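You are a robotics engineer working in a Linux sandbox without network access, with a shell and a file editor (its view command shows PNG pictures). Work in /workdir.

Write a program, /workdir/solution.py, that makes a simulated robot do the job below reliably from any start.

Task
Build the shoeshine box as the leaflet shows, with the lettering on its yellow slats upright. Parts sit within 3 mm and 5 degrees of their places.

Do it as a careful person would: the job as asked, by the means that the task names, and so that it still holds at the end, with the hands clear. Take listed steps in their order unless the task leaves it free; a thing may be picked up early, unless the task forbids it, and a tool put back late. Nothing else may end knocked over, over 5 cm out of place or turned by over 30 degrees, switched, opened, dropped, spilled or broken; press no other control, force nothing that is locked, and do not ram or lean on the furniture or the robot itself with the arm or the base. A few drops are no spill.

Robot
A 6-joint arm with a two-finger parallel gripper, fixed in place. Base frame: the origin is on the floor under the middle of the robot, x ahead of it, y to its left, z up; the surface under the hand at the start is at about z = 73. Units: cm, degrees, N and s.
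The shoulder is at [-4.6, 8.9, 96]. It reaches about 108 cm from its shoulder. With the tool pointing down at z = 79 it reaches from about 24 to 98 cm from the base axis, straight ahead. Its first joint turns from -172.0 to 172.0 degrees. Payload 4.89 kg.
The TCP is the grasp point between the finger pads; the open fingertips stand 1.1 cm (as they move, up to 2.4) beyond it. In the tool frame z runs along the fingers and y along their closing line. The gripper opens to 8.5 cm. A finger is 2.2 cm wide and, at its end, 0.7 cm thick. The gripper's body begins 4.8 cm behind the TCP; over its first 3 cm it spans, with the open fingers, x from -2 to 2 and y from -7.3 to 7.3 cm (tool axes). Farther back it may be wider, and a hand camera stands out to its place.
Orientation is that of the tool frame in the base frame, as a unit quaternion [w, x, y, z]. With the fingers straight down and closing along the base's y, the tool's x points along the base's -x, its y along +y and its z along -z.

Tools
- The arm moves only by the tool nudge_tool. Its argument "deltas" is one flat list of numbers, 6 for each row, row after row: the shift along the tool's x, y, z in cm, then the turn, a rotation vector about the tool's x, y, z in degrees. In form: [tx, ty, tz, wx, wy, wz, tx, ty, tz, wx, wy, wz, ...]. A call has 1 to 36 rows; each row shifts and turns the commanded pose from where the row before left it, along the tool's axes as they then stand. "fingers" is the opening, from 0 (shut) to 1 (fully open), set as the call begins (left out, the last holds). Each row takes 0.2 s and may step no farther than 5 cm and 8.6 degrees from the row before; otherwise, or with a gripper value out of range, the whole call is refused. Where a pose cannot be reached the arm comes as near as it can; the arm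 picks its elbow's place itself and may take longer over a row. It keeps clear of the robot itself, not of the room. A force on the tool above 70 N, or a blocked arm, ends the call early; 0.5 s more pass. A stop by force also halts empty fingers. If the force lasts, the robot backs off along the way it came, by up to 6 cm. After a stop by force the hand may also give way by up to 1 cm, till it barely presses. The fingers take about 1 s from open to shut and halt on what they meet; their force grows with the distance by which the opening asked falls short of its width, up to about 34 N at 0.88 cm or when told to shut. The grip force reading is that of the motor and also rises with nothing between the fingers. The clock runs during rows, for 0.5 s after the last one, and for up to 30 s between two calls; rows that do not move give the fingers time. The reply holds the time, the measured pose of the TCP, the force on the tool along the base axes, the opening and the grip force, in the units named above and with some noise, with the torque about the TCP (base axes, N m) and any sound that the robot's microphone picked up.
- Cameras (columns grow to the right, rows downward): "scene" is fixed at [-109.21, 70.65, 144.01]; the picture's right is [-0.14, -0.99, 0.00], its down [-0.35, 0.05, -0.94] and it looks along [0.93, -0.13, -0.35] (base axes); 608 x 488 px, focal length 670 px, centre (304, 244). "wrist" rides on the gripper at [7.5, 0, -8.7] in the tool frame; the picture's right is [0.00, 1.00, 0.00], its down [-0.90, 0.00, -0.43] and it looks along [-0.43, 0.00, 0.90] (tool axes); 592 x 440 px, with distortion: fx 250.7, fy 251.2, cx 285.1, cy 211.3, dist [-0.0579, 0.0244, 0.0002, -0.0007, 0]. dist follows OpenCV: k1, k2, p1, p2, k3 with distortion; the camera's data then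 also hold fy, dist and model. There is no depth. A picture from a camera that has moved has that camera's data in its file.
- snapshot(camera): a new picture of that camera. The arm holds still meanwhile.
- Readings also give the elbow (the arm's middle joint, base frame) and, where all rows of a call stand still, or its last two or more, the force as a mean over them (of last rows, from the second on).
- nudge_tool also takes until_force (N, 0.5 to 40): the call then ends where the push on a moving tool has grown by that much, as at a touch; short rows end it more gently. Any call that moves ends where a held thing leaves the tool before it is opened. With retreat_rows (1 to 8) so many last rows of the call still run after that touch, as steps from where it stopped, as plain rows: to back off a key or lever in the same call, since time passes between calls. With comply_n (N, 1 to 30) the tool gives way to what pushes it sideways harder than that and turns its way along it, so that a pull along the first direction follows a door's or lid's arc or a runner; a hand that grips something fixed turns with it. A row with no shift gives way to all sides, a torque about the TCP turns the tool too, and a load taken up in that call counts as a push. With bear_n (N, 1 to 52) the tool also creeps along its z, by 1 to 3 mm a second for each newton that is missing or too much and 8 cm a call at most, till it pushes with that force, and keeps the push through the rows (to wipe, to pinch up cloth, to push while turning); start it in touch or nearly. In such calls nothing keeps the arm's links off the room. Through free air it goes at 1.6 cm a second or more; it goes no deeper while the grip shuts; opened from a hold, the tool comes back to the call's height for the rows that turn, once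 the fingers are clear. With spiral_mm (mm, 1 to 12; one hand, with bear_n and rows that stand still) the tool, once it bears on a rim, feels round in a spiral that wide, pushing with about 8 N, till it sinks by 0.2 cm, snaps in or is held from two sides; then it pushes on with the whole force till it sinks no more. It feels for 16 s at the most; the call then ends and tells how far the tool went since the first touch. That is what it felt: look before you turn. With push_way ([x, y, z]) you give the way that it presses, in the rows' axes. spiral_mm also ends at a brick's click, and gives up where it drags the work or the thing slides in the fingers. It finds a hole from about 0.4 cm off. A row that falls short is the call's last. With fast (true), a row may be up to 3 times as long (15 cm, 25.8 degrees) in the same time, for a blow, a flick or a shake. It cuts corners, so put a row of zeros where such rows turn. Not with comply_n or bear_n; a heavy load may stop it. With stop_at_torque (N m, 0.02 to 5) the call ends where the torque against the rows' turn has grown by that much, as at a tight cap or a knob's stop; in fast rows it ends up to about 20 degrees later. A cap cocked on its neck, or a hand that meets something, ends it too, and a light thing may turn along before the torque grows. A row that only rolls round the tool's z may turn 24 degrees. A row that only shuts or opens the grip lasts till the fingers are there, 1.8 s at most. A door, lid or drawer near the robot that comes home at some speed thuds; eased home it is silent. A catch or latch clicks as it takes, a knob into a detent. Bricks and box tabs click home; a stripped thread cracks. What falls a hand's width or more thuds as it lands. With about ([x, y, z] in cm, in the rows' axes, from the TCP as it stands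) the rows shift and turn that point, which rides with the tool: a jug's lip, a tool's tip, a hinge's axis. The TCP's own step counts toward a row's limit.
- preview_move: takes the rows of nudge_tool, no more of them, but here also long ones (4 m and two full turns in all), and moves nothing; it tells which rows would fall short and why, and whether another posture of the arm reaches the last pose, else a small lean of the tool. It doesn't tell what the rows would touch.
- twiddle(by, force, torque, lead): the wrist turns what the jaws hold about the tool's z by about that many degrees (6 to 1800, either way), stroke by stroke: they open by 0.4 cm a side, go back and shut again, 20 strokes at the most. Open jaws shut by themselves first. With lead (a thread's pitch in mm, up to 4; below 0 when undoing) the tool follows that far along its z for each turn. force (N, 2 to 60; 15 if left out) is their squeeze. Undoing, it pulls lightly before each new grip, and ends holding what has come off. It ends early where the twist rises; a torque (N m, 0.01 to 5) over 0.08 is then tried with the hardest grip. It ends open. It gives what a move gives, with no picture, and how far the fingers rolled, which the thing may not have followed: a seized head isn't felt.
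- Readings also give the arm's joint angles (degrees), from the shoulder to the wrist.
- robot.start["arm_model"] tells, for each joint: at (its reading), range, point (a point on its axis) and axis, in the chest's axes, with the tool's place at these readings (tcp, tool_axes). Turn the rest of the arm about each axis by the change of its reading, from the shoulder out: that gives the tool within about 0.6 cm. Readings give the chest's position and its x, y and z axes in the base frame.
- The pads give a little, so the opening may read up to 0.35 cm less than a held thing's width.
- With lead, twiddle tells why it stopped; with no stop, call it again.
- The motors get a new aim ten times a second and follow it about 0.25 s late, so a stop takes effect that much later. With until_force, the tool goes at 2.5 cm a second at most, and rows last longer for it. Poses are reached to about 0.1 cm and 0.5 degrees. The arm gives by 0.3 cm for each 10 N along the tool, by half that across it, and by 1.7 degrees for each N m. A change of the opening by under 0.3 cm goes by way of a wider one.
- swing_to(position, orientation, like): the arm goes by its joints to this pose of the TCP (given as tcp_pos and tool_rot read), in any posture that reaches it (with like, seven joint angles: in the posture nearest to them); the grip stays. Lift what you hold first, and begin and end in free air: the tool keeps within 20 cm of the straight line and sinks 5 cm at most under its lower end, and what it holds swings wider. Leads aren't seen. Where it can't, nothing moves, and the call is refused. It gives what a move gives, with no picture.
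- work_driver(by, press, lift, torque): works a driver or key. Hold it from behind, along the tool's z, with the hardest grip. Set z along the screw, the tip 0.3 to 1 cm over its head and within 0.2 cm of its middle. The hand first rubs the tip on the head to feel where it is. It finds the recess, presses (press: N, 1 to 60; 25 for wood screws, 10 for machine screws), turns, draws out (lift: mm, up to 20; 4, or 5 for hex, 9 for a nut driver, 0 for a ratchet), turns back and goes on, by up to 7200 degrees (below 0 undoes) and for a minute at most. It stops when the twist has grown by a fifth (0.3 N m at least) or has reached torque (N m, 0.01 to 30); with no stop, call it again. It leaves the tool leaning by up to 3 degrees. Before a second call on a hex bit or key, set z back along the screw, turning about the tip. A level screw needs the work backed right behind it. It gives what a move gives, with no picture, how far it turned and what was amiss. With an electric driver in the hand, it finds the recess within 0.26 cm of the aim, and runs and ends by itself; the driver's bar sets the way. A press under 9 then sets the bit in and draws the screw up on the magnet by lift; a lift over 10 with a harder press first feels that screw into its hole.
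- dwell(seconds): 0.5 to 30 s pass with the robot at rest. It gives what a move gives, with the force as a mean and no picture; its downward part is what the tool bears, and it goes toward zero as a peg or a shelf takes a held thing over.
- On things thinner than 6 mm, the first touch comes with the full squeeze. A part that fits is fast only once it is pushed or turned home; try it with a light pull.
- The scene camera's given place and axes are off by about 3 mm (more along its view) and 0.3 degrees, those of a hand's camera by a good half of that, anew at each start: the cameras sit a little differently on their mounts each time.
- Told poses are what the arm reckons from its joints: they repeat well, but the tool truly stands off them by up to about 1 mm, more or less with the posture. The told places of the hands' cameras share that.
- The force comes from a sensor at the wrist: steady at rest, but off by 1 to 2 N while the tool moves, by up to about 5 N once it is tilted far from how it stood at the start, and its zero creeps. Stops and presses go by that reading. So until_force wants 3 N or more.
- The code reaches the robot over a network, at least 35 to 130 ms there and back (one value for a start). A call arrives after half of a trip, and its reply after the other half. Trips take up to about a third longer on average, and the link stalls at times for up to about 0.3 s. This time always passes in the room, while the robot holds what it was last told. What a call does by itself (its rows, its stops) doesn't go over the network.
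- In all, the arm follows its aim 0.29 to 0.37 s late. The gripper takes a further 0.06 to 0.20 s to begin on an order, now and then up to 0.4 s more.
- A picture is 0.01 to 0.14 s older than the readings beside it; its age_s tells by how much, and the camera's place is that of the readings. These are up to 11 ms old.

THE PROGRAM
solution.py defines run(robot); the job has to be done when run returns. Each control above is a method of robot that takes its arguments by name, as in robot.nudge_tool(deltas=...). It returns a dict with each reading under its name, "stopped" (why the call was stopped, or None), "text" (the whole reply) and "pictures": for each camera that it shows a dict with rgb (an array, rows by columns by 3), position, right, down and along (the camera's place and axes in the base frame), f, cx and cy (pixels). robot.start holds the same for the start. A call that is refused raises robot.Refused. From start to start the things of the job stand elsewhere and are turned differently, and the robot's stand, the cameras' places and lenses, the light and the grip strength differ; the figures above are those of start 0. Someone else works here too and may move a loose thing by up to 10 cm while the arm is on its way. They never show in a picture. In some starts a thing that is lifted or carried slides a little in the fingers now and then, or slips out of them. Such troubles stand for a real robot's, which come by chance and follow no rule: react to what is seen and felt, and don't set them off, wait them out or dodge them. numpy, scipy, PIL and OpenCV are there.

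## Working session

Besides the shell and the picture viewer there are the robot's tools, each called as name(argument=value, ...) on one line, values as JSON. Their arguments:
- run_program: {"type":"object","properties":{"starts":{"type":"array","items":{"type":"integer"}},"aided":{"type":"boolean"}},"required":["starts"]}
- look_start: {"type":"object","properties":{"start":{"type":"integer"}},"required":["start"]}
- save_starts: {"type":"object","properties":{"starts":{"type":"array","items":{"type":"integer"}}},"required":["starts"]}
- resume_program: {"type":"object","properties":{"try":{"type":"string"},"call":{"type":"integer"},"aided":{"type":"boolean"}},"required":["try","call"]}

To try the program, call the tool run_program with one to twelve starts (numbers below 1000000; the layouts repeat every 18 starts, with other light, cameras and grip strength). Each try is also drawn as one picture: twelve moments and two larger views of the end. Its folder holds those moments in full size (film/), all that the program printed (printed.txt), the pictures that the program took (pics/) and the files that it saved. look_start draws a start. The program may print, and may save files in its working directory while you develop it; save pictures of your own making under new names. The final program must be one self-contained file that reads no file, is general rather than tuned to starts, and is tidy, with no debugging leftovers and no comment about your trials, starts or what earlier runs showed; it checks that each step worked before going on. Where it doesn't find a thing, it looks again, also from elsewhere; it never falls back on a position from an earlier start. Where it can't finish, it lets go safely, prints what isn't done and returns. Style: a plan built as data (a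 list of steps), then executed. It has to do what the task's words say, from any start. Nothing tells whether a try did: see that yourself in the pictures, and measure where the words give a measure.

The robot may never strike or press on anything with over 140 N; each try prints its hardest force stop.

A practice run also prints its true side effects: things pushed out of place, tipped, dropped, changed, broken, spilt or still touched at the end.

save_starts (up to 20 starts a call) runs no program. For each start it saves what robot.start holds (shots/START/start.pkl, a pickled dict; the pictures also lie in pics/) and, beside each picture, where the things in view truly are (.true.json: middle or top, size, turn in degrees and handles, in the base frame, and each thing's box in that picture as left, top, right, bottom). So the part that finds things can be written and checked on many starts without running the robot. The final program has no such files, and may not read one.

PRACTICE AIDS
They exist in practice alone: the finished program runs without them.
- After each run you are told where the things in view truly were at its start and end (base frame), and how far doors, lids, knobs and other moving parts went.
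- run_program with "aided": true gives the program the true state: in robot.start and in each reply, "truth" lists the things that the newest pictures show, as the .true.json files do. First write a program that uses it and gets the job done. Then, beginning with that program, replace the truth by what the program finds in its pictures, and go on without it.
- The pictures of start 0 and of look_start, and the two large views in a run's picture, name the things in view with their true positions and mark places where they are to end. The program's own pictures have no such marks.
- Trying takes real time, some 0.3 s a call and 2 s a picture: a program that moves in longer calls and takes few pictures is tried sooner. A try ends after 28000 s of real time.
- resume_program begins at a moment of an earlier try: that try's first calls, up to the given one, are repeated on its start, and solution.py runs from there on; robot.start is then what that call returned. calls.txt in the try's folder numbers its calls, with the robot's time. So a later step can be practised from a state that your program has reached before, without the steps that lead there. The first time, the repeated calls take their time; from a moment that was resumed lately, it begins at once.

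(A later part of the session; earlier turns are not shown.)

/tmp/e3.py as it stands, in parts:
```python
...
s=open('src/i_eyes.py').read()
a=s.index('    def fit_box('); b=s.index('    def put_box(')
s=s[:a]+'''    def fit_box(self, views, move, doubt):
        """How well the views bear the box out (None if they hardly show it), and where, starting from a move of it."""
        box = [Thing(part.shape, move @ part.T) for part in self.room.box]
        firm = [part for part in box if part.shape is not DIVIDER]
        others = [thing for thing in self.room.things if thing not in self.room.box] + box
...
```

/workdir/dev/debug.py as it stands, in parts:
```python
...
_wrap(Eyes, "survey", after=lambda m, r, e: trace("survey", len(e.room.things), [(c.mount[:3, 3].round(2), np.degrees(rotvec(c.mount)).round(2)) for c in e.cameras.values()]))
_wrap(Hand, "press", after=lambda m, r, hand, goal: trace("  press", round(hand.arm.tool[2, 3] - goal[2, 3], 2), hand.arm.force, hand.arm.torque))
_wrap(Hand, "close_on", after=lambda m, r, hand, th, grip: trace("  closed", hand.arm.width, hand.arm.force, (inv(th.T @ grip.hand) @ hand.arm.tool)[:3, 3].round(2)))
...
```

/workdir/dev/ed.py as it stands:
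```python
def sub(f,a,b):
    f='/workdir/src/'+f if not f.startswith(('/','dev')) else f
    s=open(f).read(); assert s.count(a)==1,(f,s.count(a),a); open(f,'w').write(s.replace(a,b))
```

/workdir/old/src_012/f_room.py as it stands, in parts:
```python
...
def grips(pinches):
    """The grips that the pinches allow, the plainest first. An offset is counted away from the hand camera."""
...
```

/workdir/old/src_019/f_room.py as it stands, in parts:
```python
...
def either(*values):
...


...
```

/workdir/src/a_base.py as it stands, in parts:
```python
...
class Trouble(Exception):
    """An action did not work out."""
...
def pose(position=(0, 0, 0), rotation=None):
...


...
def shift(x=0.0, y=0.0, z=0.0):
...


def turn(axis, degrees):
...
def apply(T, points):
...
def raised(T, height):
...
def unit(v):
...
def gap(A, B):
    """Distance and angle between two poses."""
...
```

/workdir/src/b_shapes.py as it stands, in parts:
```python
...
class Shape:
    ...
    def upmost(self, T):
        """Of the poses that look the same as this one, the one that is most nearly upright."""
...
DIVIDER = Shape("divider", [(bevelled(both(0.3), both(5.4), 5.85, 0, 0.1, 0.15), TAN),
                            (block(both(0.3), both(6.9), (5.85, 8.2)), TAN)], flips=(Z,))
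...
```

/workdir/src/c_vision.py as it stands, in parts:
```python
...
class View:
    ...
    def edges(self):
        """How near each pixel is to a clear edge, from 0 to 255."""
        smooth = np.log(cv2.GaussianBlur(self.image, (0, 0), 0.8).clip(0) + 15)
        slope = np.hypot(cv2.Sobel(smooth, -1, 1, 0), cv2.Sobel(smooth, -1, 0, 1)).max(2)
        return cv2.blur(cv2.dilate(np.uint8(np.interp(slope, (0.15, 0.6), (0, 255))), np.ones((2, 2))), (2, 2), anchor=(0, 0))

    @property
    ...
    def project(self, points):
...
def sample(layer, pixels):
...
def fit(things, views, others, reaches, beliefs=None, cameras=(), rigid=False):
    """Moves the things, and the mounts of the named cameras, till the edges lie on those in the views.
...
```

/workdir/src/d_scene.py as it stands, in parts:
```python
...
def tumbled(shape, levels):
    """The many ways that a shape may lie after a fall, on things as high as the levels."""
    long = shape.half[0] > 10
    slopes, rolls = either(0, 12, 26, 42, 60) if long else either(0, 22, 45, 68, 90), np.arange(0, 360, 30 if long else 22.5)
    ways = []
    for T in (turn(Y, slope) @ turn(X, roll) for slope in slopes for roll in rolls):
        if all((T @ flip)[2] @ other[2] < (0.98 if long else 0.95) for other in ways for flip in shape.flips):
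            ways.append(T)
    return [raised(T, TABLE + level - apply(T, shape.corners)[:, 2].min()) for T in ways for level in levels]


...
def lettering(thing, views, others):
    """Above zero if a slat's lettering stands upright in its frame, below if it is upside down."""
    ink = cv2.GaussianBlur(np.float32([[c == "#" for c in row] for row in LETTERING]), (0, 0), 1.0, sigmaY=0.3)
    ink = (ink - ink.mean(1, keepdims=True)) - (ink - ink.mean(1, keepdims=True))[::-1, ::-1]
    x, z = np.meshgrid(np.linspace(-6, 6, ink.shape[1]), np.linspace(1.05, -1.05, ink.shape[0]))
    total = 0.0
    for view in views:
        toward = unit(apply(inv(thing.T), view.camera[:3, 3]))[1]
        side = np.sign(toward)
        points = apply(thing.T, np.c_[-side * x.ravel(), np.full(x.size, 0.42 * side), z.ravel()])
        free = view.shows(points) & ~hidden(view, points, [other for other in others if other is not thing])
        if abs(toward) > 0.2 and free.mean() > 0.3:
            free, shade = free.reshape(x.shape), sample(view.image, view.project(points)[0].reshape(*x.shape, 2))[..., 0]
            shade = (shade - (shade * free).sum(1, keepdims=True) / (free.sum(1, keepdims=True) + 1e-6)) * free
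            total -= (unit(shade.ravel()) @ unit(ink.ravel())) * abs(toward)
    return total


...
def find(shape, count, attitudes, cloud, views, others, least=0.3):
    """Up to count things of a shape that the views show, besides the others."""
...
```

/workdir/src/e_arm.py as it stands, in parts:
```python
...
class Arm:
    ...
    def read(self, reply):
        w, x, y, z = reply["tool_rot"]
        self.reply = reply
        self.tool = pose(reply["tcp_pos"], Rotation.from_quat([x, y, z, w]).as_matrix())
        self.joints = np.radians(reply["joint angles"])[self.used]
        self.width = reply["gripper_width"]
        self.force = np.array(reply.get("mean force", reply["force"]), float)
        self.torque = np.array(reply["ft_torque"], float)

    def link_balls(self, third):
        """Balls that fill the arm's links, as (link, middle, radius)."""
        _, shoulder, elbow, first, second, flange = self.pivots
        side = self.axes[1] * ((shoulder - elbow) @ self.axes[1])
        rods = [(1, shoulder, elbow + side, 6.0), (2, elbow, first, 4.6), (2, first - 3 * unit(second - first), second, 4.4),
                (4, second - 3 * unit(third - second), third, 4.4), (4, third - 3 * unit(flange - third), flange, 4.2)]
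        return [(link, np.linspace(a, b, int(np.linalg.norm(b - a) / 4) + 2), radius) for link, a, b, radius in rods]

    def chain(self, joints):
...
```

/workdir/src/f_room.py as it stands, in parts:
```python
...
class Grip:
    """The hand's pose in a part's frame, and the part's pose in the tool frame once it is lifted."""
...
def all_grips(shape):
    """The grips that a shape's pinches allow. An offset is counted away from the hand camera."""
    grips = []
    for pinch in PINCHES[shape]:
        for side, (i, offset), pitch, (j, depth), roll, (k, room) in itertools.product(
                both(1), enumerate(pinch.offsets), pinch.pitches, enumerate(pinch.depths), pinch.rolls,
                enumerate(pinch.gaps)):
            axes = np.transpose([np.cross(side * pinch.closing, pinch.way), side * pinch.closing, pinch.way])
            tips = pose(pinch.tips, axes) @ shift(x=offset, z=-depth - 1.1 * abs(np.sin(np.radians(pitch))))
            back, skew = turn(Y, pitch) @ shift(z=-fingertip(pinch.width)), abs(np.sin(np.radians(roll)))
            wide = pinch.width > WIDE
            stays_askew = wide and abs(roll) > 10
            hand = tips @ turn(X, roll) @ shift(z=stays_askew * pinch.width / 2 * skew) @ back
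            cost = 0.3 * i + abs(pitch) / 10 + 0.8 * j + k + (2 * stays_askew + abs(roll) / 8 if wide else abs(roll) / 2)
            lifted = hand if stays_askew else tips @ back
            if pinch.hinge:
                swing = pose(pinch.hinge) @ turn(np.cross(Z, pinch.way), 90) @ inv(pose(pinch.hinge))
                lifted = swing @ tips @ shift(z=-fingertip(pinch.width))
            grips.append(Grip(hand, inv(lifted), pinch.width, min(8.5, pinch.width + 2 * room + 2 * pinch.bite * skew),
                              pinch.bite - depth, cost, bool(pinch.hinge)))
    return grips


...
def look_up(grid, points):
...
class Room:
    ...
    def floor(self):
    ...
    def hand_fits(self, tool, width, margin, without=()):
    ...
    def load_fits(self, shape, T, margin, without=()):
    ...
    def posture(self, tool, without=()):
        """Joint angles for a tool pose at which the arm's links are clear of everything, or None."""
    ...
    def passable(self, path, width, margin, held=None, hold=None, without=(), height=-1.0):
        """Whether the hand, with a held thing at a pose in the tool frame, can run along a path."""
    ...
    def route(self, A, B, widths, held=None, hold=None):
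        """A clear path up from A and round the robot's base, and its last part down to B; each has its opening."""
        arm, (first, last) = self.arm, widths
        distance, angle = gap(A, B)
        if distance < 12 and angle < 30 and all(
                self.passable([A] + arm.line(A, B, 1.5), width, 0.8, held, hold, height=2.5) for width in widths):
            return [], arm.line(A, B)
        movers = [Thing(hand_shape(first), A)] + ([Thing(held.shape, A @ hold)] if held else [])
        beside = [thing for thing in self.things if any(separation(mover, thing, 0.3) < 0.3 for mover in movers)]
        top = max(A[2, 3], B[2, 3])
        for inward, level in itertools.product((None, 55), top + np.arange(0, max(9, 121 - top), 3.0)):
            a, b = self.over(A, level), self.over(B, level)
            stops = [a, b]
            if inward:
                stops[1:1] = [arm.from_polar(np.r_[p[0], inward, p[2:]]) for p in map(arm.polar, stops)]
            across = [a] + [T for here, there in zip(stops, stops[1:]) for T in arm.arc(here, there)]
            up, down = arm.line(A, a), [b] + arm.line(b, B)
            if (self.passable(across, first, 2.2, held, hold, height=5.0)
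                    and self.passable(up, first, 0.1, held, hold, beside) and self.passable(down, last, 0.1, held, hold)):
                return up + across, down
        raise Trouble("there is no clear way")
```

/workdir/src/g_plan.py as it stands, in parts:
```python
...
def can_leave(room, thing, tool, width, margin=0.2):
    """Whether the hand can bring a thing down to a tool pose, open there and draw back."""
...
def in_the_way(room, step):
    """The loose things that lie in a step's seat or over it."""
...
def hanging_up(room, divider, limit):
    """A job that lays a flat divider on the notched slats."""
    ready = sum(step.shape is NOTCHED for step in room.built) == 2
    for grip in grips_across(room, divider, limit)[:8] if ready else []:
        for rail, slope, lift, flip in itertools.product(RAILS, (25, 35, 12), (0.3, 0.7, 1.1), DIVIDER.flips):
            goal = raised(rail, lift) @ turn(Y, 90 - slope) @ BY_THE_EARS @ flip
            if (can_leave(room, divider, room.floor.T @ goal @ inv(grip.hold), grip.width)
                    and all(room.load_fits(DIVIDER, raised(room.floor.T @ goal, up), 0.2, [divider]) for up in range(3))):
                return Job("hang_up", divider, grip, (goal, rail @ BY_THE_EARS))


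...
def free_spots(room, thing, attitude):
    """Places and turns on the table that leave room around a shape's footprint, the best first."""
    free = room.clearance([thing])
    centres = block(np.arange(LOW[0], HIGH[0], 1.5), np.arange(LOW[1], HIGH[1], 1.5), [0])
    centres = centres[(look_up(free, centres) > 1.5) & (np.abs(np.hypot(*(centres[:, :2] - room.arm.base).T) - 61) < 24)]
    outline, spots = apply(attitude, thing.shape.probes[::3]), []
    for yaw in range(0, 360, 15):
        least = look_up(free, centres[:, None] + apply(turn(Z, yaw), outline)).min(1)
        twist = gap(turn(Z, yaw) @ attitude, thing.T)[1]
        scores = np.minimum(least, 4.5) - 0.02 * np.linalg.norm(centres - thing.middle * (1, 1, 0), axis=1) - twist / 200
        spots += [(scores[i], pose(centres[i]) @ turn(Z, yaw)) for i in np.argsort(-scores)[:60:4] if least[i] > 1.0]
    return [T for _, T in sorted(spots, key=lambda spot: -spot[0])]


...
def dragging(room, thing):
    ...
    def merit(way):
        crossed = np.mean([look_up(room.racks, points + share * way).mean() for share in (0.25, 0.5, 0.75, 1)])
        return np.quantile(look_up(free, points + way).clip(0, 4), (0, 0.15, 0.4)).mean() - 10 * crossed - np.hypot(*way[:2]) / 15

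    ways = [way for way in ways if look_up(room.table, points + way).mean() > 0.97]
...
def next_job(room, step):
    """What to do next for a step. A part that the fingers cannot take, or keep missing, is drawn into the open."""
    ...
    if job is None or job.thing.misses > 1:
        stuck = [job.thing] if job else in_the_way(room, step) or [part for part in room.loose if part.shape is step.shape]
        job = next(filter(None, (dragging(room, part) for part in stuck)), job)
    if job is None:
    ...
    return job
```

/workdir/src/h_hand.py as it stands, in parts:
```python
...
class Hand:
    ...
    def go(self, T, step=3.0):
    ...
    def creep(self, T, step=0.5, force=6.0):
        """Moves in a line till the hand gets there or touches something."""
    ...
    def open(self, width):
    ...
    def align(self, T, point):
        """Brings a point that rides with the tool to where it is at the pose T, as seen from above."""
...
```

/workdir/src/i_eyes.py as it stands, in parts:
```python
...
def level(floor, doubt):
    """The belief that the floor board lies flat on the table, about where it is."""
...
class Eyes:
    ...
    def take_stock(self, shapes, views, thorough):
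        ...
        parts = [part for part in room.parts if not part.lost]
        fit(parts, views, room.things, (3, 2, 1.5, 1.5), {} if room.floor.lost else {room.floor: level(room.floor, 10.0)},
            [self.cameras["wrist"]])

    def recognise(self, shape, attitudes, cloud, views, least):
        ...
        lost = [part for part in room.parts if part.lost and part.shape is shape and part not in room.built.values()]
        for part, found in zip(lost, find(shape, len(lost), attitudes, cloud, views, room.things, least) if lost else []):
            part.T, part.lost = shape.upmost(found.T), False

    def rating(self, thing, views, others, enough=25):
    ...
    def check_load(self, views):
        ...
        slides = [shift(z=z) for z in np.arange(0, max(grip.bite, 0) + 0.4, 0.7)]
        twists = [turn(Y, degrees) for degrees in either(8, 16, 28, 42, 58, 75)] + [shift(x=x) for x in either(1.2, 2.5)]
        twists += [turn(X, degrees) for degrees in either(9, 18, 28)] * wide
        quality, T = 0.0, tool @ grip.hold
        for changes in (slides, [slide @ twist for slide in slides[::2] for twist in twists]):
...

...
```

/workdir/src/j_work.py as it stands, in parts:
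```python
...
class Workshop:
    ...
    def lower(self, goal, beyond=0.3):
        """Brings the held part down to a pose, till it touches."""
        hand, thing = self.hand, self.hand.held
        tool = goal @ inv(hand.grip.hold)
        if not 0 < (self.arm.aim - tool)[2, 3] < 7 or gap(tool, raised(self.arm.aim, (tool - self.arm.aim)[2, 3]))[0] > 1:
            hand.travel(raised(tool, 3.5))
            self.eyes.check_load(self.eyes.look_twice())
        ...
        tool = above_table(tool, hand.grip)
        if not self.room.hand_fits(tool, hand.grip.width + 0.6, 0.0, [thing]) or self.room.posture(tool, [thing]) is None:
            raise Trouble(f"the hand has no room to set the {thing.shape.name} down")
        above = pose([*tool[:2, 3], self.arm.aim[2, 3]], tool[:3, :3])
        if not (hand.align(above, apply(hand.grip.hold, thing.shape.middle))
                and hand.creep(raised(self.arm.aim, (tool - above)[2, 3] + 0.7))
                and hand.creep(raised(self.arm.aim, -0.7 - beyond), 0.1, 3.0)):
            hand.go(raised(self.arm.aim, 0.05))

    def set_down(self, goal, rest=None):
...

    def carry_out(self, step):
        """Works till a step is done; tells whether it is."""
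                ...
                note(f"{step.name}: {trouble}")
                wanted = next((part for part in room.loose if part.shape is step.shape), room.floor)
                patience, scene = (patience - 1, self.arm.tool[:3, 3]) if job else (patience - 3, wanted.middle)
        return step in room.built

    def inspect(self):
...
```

```bash
cd /workdir && for s in 66 67 68 70 71 72 75 77 78 79 81; do echo "== $s"; grep -E "NOTE|TRUTH" runs/020_start$s/log.txt | cut -c1-130; done
```

```text
== 66
[47] TRUTH notched slat [35.9, 45.7, 74.2] -125.0 57 off [-0.    0.12 -0.44]
[54] TRUTH notched slat [36.6, 45.1, 74.8] -125.0 11 off [ 0.81 -0.53  0.66]
[256] TRUTH end panel [49.9, 49.2, 81.4] -125.0 2 off [0.13 0.32 0.05]
[525] NOTE The shoeshine box is built.
== 67
[420] TRUTH sole tread [31.4, 70.6, 80.5] -45.0 1 off [-0.23  0.21 -0.05]
[423] TRUTH sole tread [38.1, 51.3, 96.6] 152.0 1 off [ 0.28 -0.06  0.03]
[469] NOTE The shoeshine box is built.
== 68
[290] TRUTH divider [62.6, 46.7, 74.1] 45.0 102 off [-2.54 15.95 -3.51]
[291] NOTE second divider: the divider slipped out of the fingers
[312] TRUTH divider [62.6, 46.7, 80.1] 44.0 101 off [-0.05  0.04  0.26]
[324] TRUTH divider [46.5, 43.4, 79.9] -148.0 6 off [ 1.82  0.71 -1.65]
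[341] NOTE second divider: the divider cannot reach its seat as it is held
[578] NOTE The shoeshine box is built.
== 70
[139] TRUTH yellow slat [40.7, 43.8, 95.2] -162.0 3 off [ 0.07 -0.08 -0.52]
[251] NOTE first divider: the divider slipped out of the fingers
[376] NOTE top board: the top board slipped out of the fingers
[431] TRUTH heel tread [50.5, 38.7, 96.5] 149.0 6 off [ 0.23 -0.1  -0.29]
[490] TRUTH sole tread [39.1, 45.3, 96.4] 148.0 1 off [ 0.31 -0.24 -0.32]
[550] NOTE The shoeshine box is built.
== 71
[68] TRUTH end panel [47.7, 46.7, 93.0] -148.0 0 off [-0.05  0.05 -0.26]
[135] TRUTH yellow slat [12.9, 53.4, 79.3] 42.0 28 off [ 0.23  0.3  -2.04]
[137] NOTE second yellow slat: the yellow slat cannot reach its seat as it is held
[259] TRUTH end panel [48.1, 46.7, 81.4] -149.0 2 off [0.29 0.06 0.06]
[422] TRUTH heel tread [32.9, 40.7, 97.1] 18.0 5 off [-0.09  0.19 -0.18]
[507] TRUTH sole tread [19.9, 69.7, 74.2] -59.0 23 off [ -2.04  -0.06 -22.19]
[508] NOTE sole tread: the sole tread slipped out of the fingers
[534] TRUTH sole tread [19.0, 69.5, 74.2] -48.0 23 off [ -0.82  -0.17 -20.04]
[535] NOTE sole tread: the sole tread slipped out of the fingers
[588] NOTE The shoeshine box is built.
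== 72
[44] TRUTH yellow slat [39.9, 51.9, 74.2] 35.0 56 off [-0.18  0.23 -0.39]
[51] TRUTH yellow slat [40.4, 51.1, 74.7] 35.0 0 off [ 0.42 -0.75  0.5 ]
[130] NOTE second end panel: the end panel slipped out of the fingers
[279] TRUTH notched slat [53.4, 43.3, 84.7] 125.0 2 off [-0.02 -0.03 -0.33]
[308] TRUTH notched slat [42.1, 46.6, 95.0] -160.0 6 off [-0.09 -0.05 -0.78]
[507] TRUTH sole tread [49.2, 64.8, 80.3] -74.0 3 off [-0.03  0.28 -0.05]
[510] TRUTH sole tread [44.9, 45.0, 96.7] 125.0 0 off [ 0.15 -0.23  0.04]
[556] NOTE The shoeshine box is built.
== 75
[407] TRUTH heel tread [47.0, 88.3, 74.5] -102.0 25 off [ 7.76 -5.01 -0.18]
[411] NOTE heel tread: the fingers missed the heel tread
[433] TRUTH heel tread [47.1, 88.3, 80.4] -102.0 24 off [ 0.02  0.1  -0.24]
[505] NOTE The shoeshine box is built.
== 77
[31] NOTE first end panel: the fingers met something beside the sole tread
[465] TRUTH sole tread [38.0, 46.4, 74.2] 61.0 23 off [ 0.39 -0.23 -0.48]
[503] TRUTH sole tread [37.6, 46.5, 74.2] 44.0 0 off [ 0.11  0.04 -0.45]
[550] NOTE The shoeshine box is built.
== 78
[46] TRUTH yellow slat [51.5, 41.0, 74.2] -33.0 55 off [-0.16 -0.06 -0.38]
[53] TRUTH yellow slat [51.1, 40.3, 74.8] -33.0 7 off [-0.53 -0.7   0.59]
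[464] TRUTH sole tread [41.3, 36.6, 96.8] 147.0 1 off [ 0.25 -0.17 -0.02]
[496] NOTE The shoeshine box is built.
== 79
[33] TRUTH notched slat [6.0, 67.0, 74.8] 45.0 1 off [-0.01  0.05  0.64]
[35] NOTE first end panel: the fingers missed the notched slat
[452] TRUTH sole tread [40.1, 58.6, 80.2] -67.0 2 off [-0.12  0.29 -0.1 ]
[516] NOTE The shoeshine box is built.
== 81
[46] TRUTH yellow slat [50.8, 49.7, 74.2] -67.0 56 off [ 0.08 -0.03 -0.35]
[54] TRUTH yellow slat [50.1, 49.4, 74.7] -67.0 0 off [-0.66 -0.35  0.56]
[437] TRUTH heel tread [33.4, 91.5, 74.5] 178.0 25 off [-0.88  0.59 -6.05]
[438] NOTE heel tread: the heel tread slipped out of the fingers
[528] NOTE The shoeshine box is built.
```

```bash
cd /workdir && cat > /tmp/e.py <<'EOF'
exec(open('dev/ed.py').read())
sub('j_work.py','''                wanted = next((part for part in room.loose if part.shape is step.shape), room.floor)
                patience, scene = (patience - 1, self.arm.tool[:3, 3]) if job else (patience - 3, wanted.middle)
        return step in room.built
''','''                patience, scene = (patience - 1, self.arm.tool[:3, 3]) if job else (patience - 3, self.doubt(step))
        return step in room.built
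''')
sub('j_work.py','''    def carry_out(self, step):''','''    def doubt(self, step):
        """Has the parts for a step that seems impossible searched for afresh; gives the place to look at first."""
        wanted = [part for part in self.room.loose if part.shape is step.shape and part is not self.hand.held]
        for part in wanted:
            part.lost = True
        return (wanted + [self.room.floor])[0].middle

    def carry_out(self, step):''')
EOF
python /tmp/e.py; awk 'length>120{print FILENAME": "FNR": "length}' src/*.py; cat src/*.py > /tmp/s.py; python -m pyflakes /tmp/s.py 2>&1 | head; python - <<'EOF'
import ast,re
src=open('/tmp/s.py').read(); t=ast.parse(src)
names=set()
for n in ast.walk(t):
    if isinstance(n,(ast.FunctionDef,ast.ClassDef)): names.add(n.name)
    if isinstance(n,ast.Name) and isinstance(n.ctx,ast.Store): names.add(n.id)
    if isinstance(n,ast.Attribute) and isinstance(n.ctx,ast.Store): names.add(n.attr)
print([n for n in names if len(re.findall(r'\b'+n+r'\b',src))<2])
# unused locals / args
for f in ast.walk(t):
    if isinstance(f,ast.FunctionDef):
        st={n.id for n in ast.walk(f) if isinstance(n,ast.Name) and isinstance(n.ctx,ast.Store)}|{a.arg for a in f.args.args}
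        ld={n.id for n in ast.walk(f) if isinstance(n,ast.Name) and isinstance(n.ctx,ast.Load)}
        if st-ld-{'_','self'}: print(f.name,st-ld-{'_','self'})
EOF
```

```text
src/c_vision.py: 80: 126
src/d_scene.py: 25: 125
src/d_scene.py: 58: 121
src/e_arm.py: 39: 125
src/f_room.py: 88: 121
src/f_room.py: 268: 122
src/g_plan.py: 193: 122
src/g_plan.py: 227: 121
src/g_plan.py: 232: 121
src/g_plan.py: 300: 130
src/g_plan.py: 353: 123
src/i_eyes.py: 98: 122
src/i_eyes.py: 105: 122
src/i_eyes.py: 230: 121
src/j_work.py: 61: 122
src/j_work.py: 66: 122
python3.13: No module named pyflakes
['torque']
```

```bash
cd /workdir && cat > /tmp/e.py <<'EOF'
exec(open('dev/ed.py').read())
sub('e_arm.py','''        self.torque = np.array(reply["ft_torque"], float)
''','')
sub('c_vision.py','''        return cv2.blur(cv2.dilate(np.uint8(np.interp(slope, (0.15, 0.6), (0, 255))), np.ones((2, 2))), (2, 2), anchor=(0, 0))
''','''        clarity = np.uint8(np.interp(slope, (0.15, 0.6), (0, 255)))
        return cv2.blur(cv2.dilate(clarity, np.ones((2, 2))), (2, 2), anchor=(0, 0))
''')
sub('d_scene.py','''    slopes, rolls = either(0, 12, 26, 42, 60) if long else either(0, 22, 45, 68, 90), np.arange(0, 360, 30 if long else 22.5)
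    ways = []
''','''    slopes = either(0, 12, 26, 42, 60) if long else either(0, 22, 45, 68, 90)
    rolls, ways = np.arange(0, 360, 30 if long else 22.5), []
''')
sub('d_scene.py','''            free, shade = free.reshape(x.shape), sample(view.image, view.project(points)[0].reshape(*x.shape, 2))[..., 0]
''','''            free = free.reshape(x.shape)
            shade = sample(view.image, view.project(points)[0].reshape(*x.shape, 2))[..., 0]
''')
sub('d_scene.py','''    ink = (ink - ink.mean(1, keepdims=True)) - (ink - ink.mean(1, keepdims=True))[::-1, ::-1]
''','''    ink -= ink.mean(1, keepdims=True)
    ink = ink - ink[::-1, ::-1]
''')
sub('e_arm.py','''        rods = [(1, shoulder, elbow + side, 6.0), (2, elbow, first, 4.6), (2, first - 3 * unit(second - first), second, 4.4),
                (4, second - 3 * unit(third - second), third, 4.4), (4, third - 3 * unit(flange - third), flange, 4.2)]
''','''        rods = [(1, shoulder, elbow + side, 6.0), (2, elbow, first, 4.6),
                (2, first - 3 * unit(second - first), second, 4.4), (4, second - 3 * unit(third - second), third, 4.4),
                (4, third - 3 * unit(flange - third), flange, 4.2)]
''')
sub('f_room.py','''            grips.append(Grip(hand, inv(lifted), pinch.width, min(8.5, pinch.width + 2 * room + 2 * pinch.bite * skew),
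                              pinch.bite - depth, cost, bool(pinch.hinge)))
''','''            opening = min(8.5, pinch.width + 2 * room + 2 * pinch.bite * skew)
            grips.append(Grip(hand, inv(lifted), pinch.width, opening, pinch.bite - depth, cost, bool(pinch.hinge)))
''')
sub('f_room.py','''            cost = 0.3 * i + abs(pitch) / 10 + 0.8 * j + k + (2 * stays_askew + abs(roll) / 8 if wide else abs(roll) / 2)
''','''            cost = 0.3 * i + abs(pitch) / 10 + 0.8 * j + k + 2 * stays_askew + abs(roll) / (8 if wide else 2)
''')
sub('f_room.py','''                    and self.passable(up, first, 0.1, held, hold, beside) and self.passable(down, last, 0.1, held, hold)):
''','''                    and self.passable(up, first, 0.1, held, hold, beside)
                    and self.passable(down, last, 0.1, held, hold)):
''')
sub('g_plan.py','''            if (can_leave(room, divider, room.floor.T @ goal @ inv(grip.hold), grip.width)
                    and all(room.load_fits(DIVIDER, raised(room.floor.T @ goal, up), 0.2, [divider]) for up in range(3))):
''','''            place = room.floor.T @ goal
            if (can_leave(room, divider, place @ inv(grip.hold), grip.width)
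                    and all(room.load_fits(DIVIDER, raised(place, up), 0.2, [divider]) for up in range(3))):
''')
sub('g_plan.py','''    centres = centres[(look_up(free, centres) > 1.5) & (np.abs(np.hypot(*(centres[:, :2] - room.arm.base).T) - 61) < 24)]
''','''    radii = np.linalg.norm(centres[:, :2] - room.arm.base, axis=1)
    centres = centres[(look_up(free, centres) > 1.5) & (37 < radii) & (radii < 85)]
    distances = np.linalg.norm(centres - thing.middle * (1, 1, 0), axis=1)
''')
sub('g_plan.py','''0.02 * np.linalg.norm(centres - thing.middle * (1, 1, 0), axis=1) - twist / 200''','''0.02 * distances - twist / 200''')
sub('g_plan.py','''        return np.quantile(look_up(free, points + way).clip(0, 4), (0, 0.15, 0.4)).mean() - 10 * crossed - np.hypot(*way[:2]) / 15
''','''        space = np.quantile(look_up(free, points + way).clip(0, 4), (0, 0.15, 0.4)).mean()
        return space - 10 * crossed - np.linalg.norm(way) / 15
''')
sub('g_plan.py','''        stuck = [job.thing] if job else in_the_way(room, step) or [part for part in room.loose if part.shape is step.shape]
''','''        wanted = [part for part in room.loose if part.shape is step.shape]
        stuck = [job.thing] if job else in_the_way(room, step) or wanted
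''')
sub('i_eyes.py','''        fit(parts, views, room.things, (3, 2, 1.5, 1.5), {} if room.floor.lost else {room.floor: level(room.floor, 10.0)},
            [self.cameras["wrist"]])
''','''        beliefs = {} if room.floor.lost else {room.floor: level(room.floor, 10.0)}
        fit(parts, views, room.things, (3, 2, 1.5, 1.5), beliefs, [self.cameras["wrist"]])
''')
sub('i_eyes.py','''        for part, found in zip(lost, find(shape, len(lost), attitudes, cloud, views, room.things, least) if lost else []):
            part.T, part.lost = shape.upmost(found.T), False
''','''        if lost:
            for part, found in zip(lost, find(shape, len(lost), attitudes, cloud, views, room.things, least)):
                part.T, part.lost = shape.upmost(found.T), False
''')
sub('i_eyes.py','''        twists = [turn(Y, degrees) for degrees in either(8, 16, 28, 42, 58, 75)] + [shift(x=x) for x in either(1.2, 2.5)]
''','''        twists = [turn(Y, degrees) for degrees in either(8, 16, 28, 42, 58, 75)]
        twists += [shift(x=x) for x in either(1.2, 2.5)]
''')
sub('j_work.py','''        hand, thing = self.hand, self.hand.held
        tool = goal @ inv(hand.grip.hold)
        if not 0 < (self.arm.aim - tool)[2, 3] < 7 or gap(tool, raised(self.arm.aim, (tool - self.arm.aim)[2, 3]))[0] > 1:
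''','''        arm, room, hand, thing = self.arm, self.room, self.hand, self.hand.held
        tool = goal @ inv(hand.grip.hold)
        if not 0 < (arm.aim - tool)[2, 3] < 7 or np.linalg.norm((arm.aim - tool)[:2, 3]) > 1:
''')
sub('j_work.py','''        if not self.room.hand_fits(tool, hand.grip.width + 0.6, 0.0, [thing]) or self.room.posture(tool, [thing]) is None:
            raise Trouble(f"the hand has no room to set the {thing.shape.name} down")
        above = pose([*tool[:2, 3], self.arm.aim[2, 3]], tool[:3, :3])
        if not (hand.align(above, apply(hand.grip.hold, thing.shape.middle))
                and hand.creep(raised(self.arm.aim, (tool - above)[2, 3] + 0.7))
                and hand.creep(raised(self.arm.aim, -0.7 - beyond), 0.1, 3.0)):
            hand.go(raised(self.arm.aim, 0.05))
''','''        if not room.hand_fits(tool, hand.grip.width + 0.6, 0.0, [thing]) or room.posture(tool, [thing]) is None:
            raise Trouble(f"the hand has no room to set the {thing.shape.name} down")
        above = pose([*tool[:2, 3], arm.aim[2, 3]], tool[:3, :3])
        if not (hand.align(above, apply(hand.grip.hold, thing.shape.middle))
                and hand.creep(raised(arm.aim, (tool - above)[2, 3] + 0.7))
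                and hand.creep(raised(arm.aim, -0.7 - beyond), 0.1, 3.0)):
            hand.go(raised(arm.aim, 0.05))
''')
EOF
python /tmp/e.py; sed -i 's/hand.arm.torque/hand.arm.reply["ft_torque"]/' dev/debug.py; awk 'length>120{print FILENAME": "FNR": "length}' src/*.py; cat dev/build.sh; cat dev/t5.py | head -40; (python dev/t5.py 4 18 19 20 21 23 24 25 26 > /tmp/a.txt 2>&1 & python dev/t5.py 27 28 29 30 31 32 33 34 35 > /tmp/b.txt 2>&1; wait); cut -c1-200 /tmp/a.txt /tmp/b.txt | tail -60
```

```text
cd /workdir; cat src/*.py dev/debug.py "$@" > solution.py; python3 -c "
import ast;ast.parse(open('solution.py').read())"
exec(open('/workdir/dev/lib.py').read()); exec(open('/workdir/dev/plot.py').read())
class R: pass
def mkroom(seed):
    r=R(); r.start=pickle.load(open(f'/workdir/shots/{seed%18}/start.pkl','rb'))
    room=Room(Arm(r)); things,racks=det(seed)
    room.parts=[t for t in things if t.shape is not LEAFLET]; room.leaflet=[t for t in things if t.shape is LEAFLET][0]
    for t in room.parts: t.T=max((t.T@f for f in t.shape.flips),key=lambda T:round(T[2,2],1))
    room.map_table(racks); return room
def gs(room,job):
    g=job.grip
    return f"{rate_grips(room,job.thing)[all_grips(job.thing.shape).index(g)]:.1f}" if g else '-'
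def settle(th,goal):
    up=topple(th.shape,goal[2,:3]); R=Rotation.align_vectors([Z],[goal[:3,:3]@up])[0].as_matrix()
    m=apply(goal,th.shape.middle); T=pose(m,R)@pose(-m)@goal
    return th.shape.upmost(raised(T,TABLE-apply(T,th.shape.corners)[:,2].min()))
def play(room,steps,out,extra):
    for step in steps:
        for k in range(7):
            try: job=next_job(room,step)
            except Trouble as e: out.append(f'FAIL {step.name}'); return
            th=job.thing; c=gs(room,job); F=room.floor.T
            if job.grip:
                tool=th.T@job.grip.hand
                if job.grip.swings: tool=swinging(th,job.grip)[-1]
                if job.action=='insert':
                    hold=next(job.grip.hold@f for f in step.shape.flips if can_seat(room,step,th,job.grip.hold@f,job.grip.width))
                    goal=raised(F@step.seat@step.way[0],HOVER)@inv(hold)
                else: goal=raised(job.given[0] if job.action=='park' else F@job.given[0],3)@inv(job.grip.hold)
                try: room.route(raised(tool,3.5),goal,[job.grip.width]*2,th,job.grip.hold)
                except Trouble: out.append('NOROUTE')
            if job.action=='insert':
                room.install(step,th); out.append(c+(f'(b{job.grip.bite:.1f})' if job.grip.bite<1.2 and th.shape not in (SOLE,) else '')+'S'*job.grip.swings); break
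            th.moves+=1
            if job.action=='stand_up':
                th.T=F@job.given[1]@STOOD_UP[0]@(np.eye(4) if job.given[0][2,2]>0 else turn(X,180)); out.append(f'[lean {th.shape.name[:7]} {c} at {job.given[1][:2,3].round()} up {th.T[2,2]:.0f}]')
            elif job.action=='hang_up': th.T=F@job.given[1]; out.append(f'[hang {c} {job.given[1][:2,3].round(1)} slope {tilt(job.given[0]):.0f}]')
            elif job.action=='drag': th.T=pose(job.given[2])@th.T; out.append(f'[drag {th.shape.name[:7]} {job.given[2].round(1)}]')
            else:
                th.T=settle(th,job.given[0]); out.append(f'[park {th.shape.name[:7]} {c} w{job.grip.width} {np.degrees(np.arccos(job.given[0][2,2].clip(-1,1))):.0f}>{np.degrees(np.arccos(th.T[2,2].clip(-1,1))):.0f}]')
            extra.append(Thing(th.shape,th.T))
4 11s 0.0 0.0 0.0 0.0 0.0 1.6 2.3 2.3 0.0 0.3 0.1 1.4
18 9s [lean yellow  1.8 at [13.  0.] up 1] [park yellow  0.8 w0.8 0>0] 0.0 0.0 0.0 0.0 0.0 0.0 2.3 2.3 0.0 0.0 0.1 0.2
19 7s 0.0 0.0 0.0 0.0 0.0 0.0 2.3 2.3 0.0 1.6 2.5 0.2
20 7s 0.0 0.0 0.6 0.0 0.0 0.0 2.3 2.3 0.0 2.8 0.1 0.1
21 15s [park sole tr 7.7 w5.7 10>0] 0.0 0.0 0.0 0.0 0.0 0.0 2.3 2.3 0.1 3.2 4.3(b1.2) 0.0
23 10s [park sole tr 6.8 w5.7 20>0] 0.0 0.0 0.0 5.2(b0.8) 0.0 0.8 2.3 2.3 0.0 1.7 2.5 0.0
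24 7s [lean yellow  1.8 at [-0. -8.] up 1] 0.0 0.0 0.8 0.1 2.0 0.0 2.3 2.3 0.0 1.4 0.1 0.1
25 7s [lean notched 9.6 at [-6. -8.] up 1] 0.0 0.0 1.2 0.0 2.8 0.0 2.3 2.3 0.0 0.3 0.4 0.8
26 8s [lean yellow  0.0 at [0. 8.] up 1] 0.0 0.0 0.8 5.8(b0.8) 0.0 0.8 2.3 2.3 0.0 0.8 1.7 0.1
27 14s [lean yellow  1.6 at [ 0. -8.] up 1] 0.0 0.0 0.8 0.0 0.0 0.0 2.3 2.3 0.0 3.2(b0.8) 4.1 0.1
28 7s 0.0 0.0 0.0 0.0 0.0 0.0 2.3 2.4 0.0 0.0 0.1 0.0
29 7s 0.0 0.0 0.0 0.1 0.0 0.0 2.3 2.3 0.0 0.0 0.1 0.0
30 9s [lean notched 2.1 at [0. 8.] up 1] 0.0 0.0 0.0 0.0 2.8 0.0 2.3 2.3 0.0 0.8 2.1 0.2
31 6s 0.0 0.0 0.6 0.0 0.0 0.0 2.3 2.3 0.0 1.9(b0.8) 0.1 0.0
32 7s 0.0 0.0 0.1 0.0 0.0 0.0 2.3 2.3 0.0 2.3(b0.8) 0.1 0.1
33 11s [lean notched 3.4 at [0. 8.] up 1] 0.0 0.0 0.0 0.0 2.8 0.0 2.3 2.3 0.0 1.6 3.2 0.1
34 7s 0.0 0.0 0.8 2.0 0.0 0.0 2.3 2.3 0.0 1.6 0.1 0.1
35 7s 0.0 0.0 0.1 0.0 0.0 0.0 2.3 2.3 0.0 0.3 0.5 1.6
```

```bash
cd /workdir && sh dev/build.sh && rm -rf old/src_021 && cp -r src old/src_021
```

```text
(no output)
```

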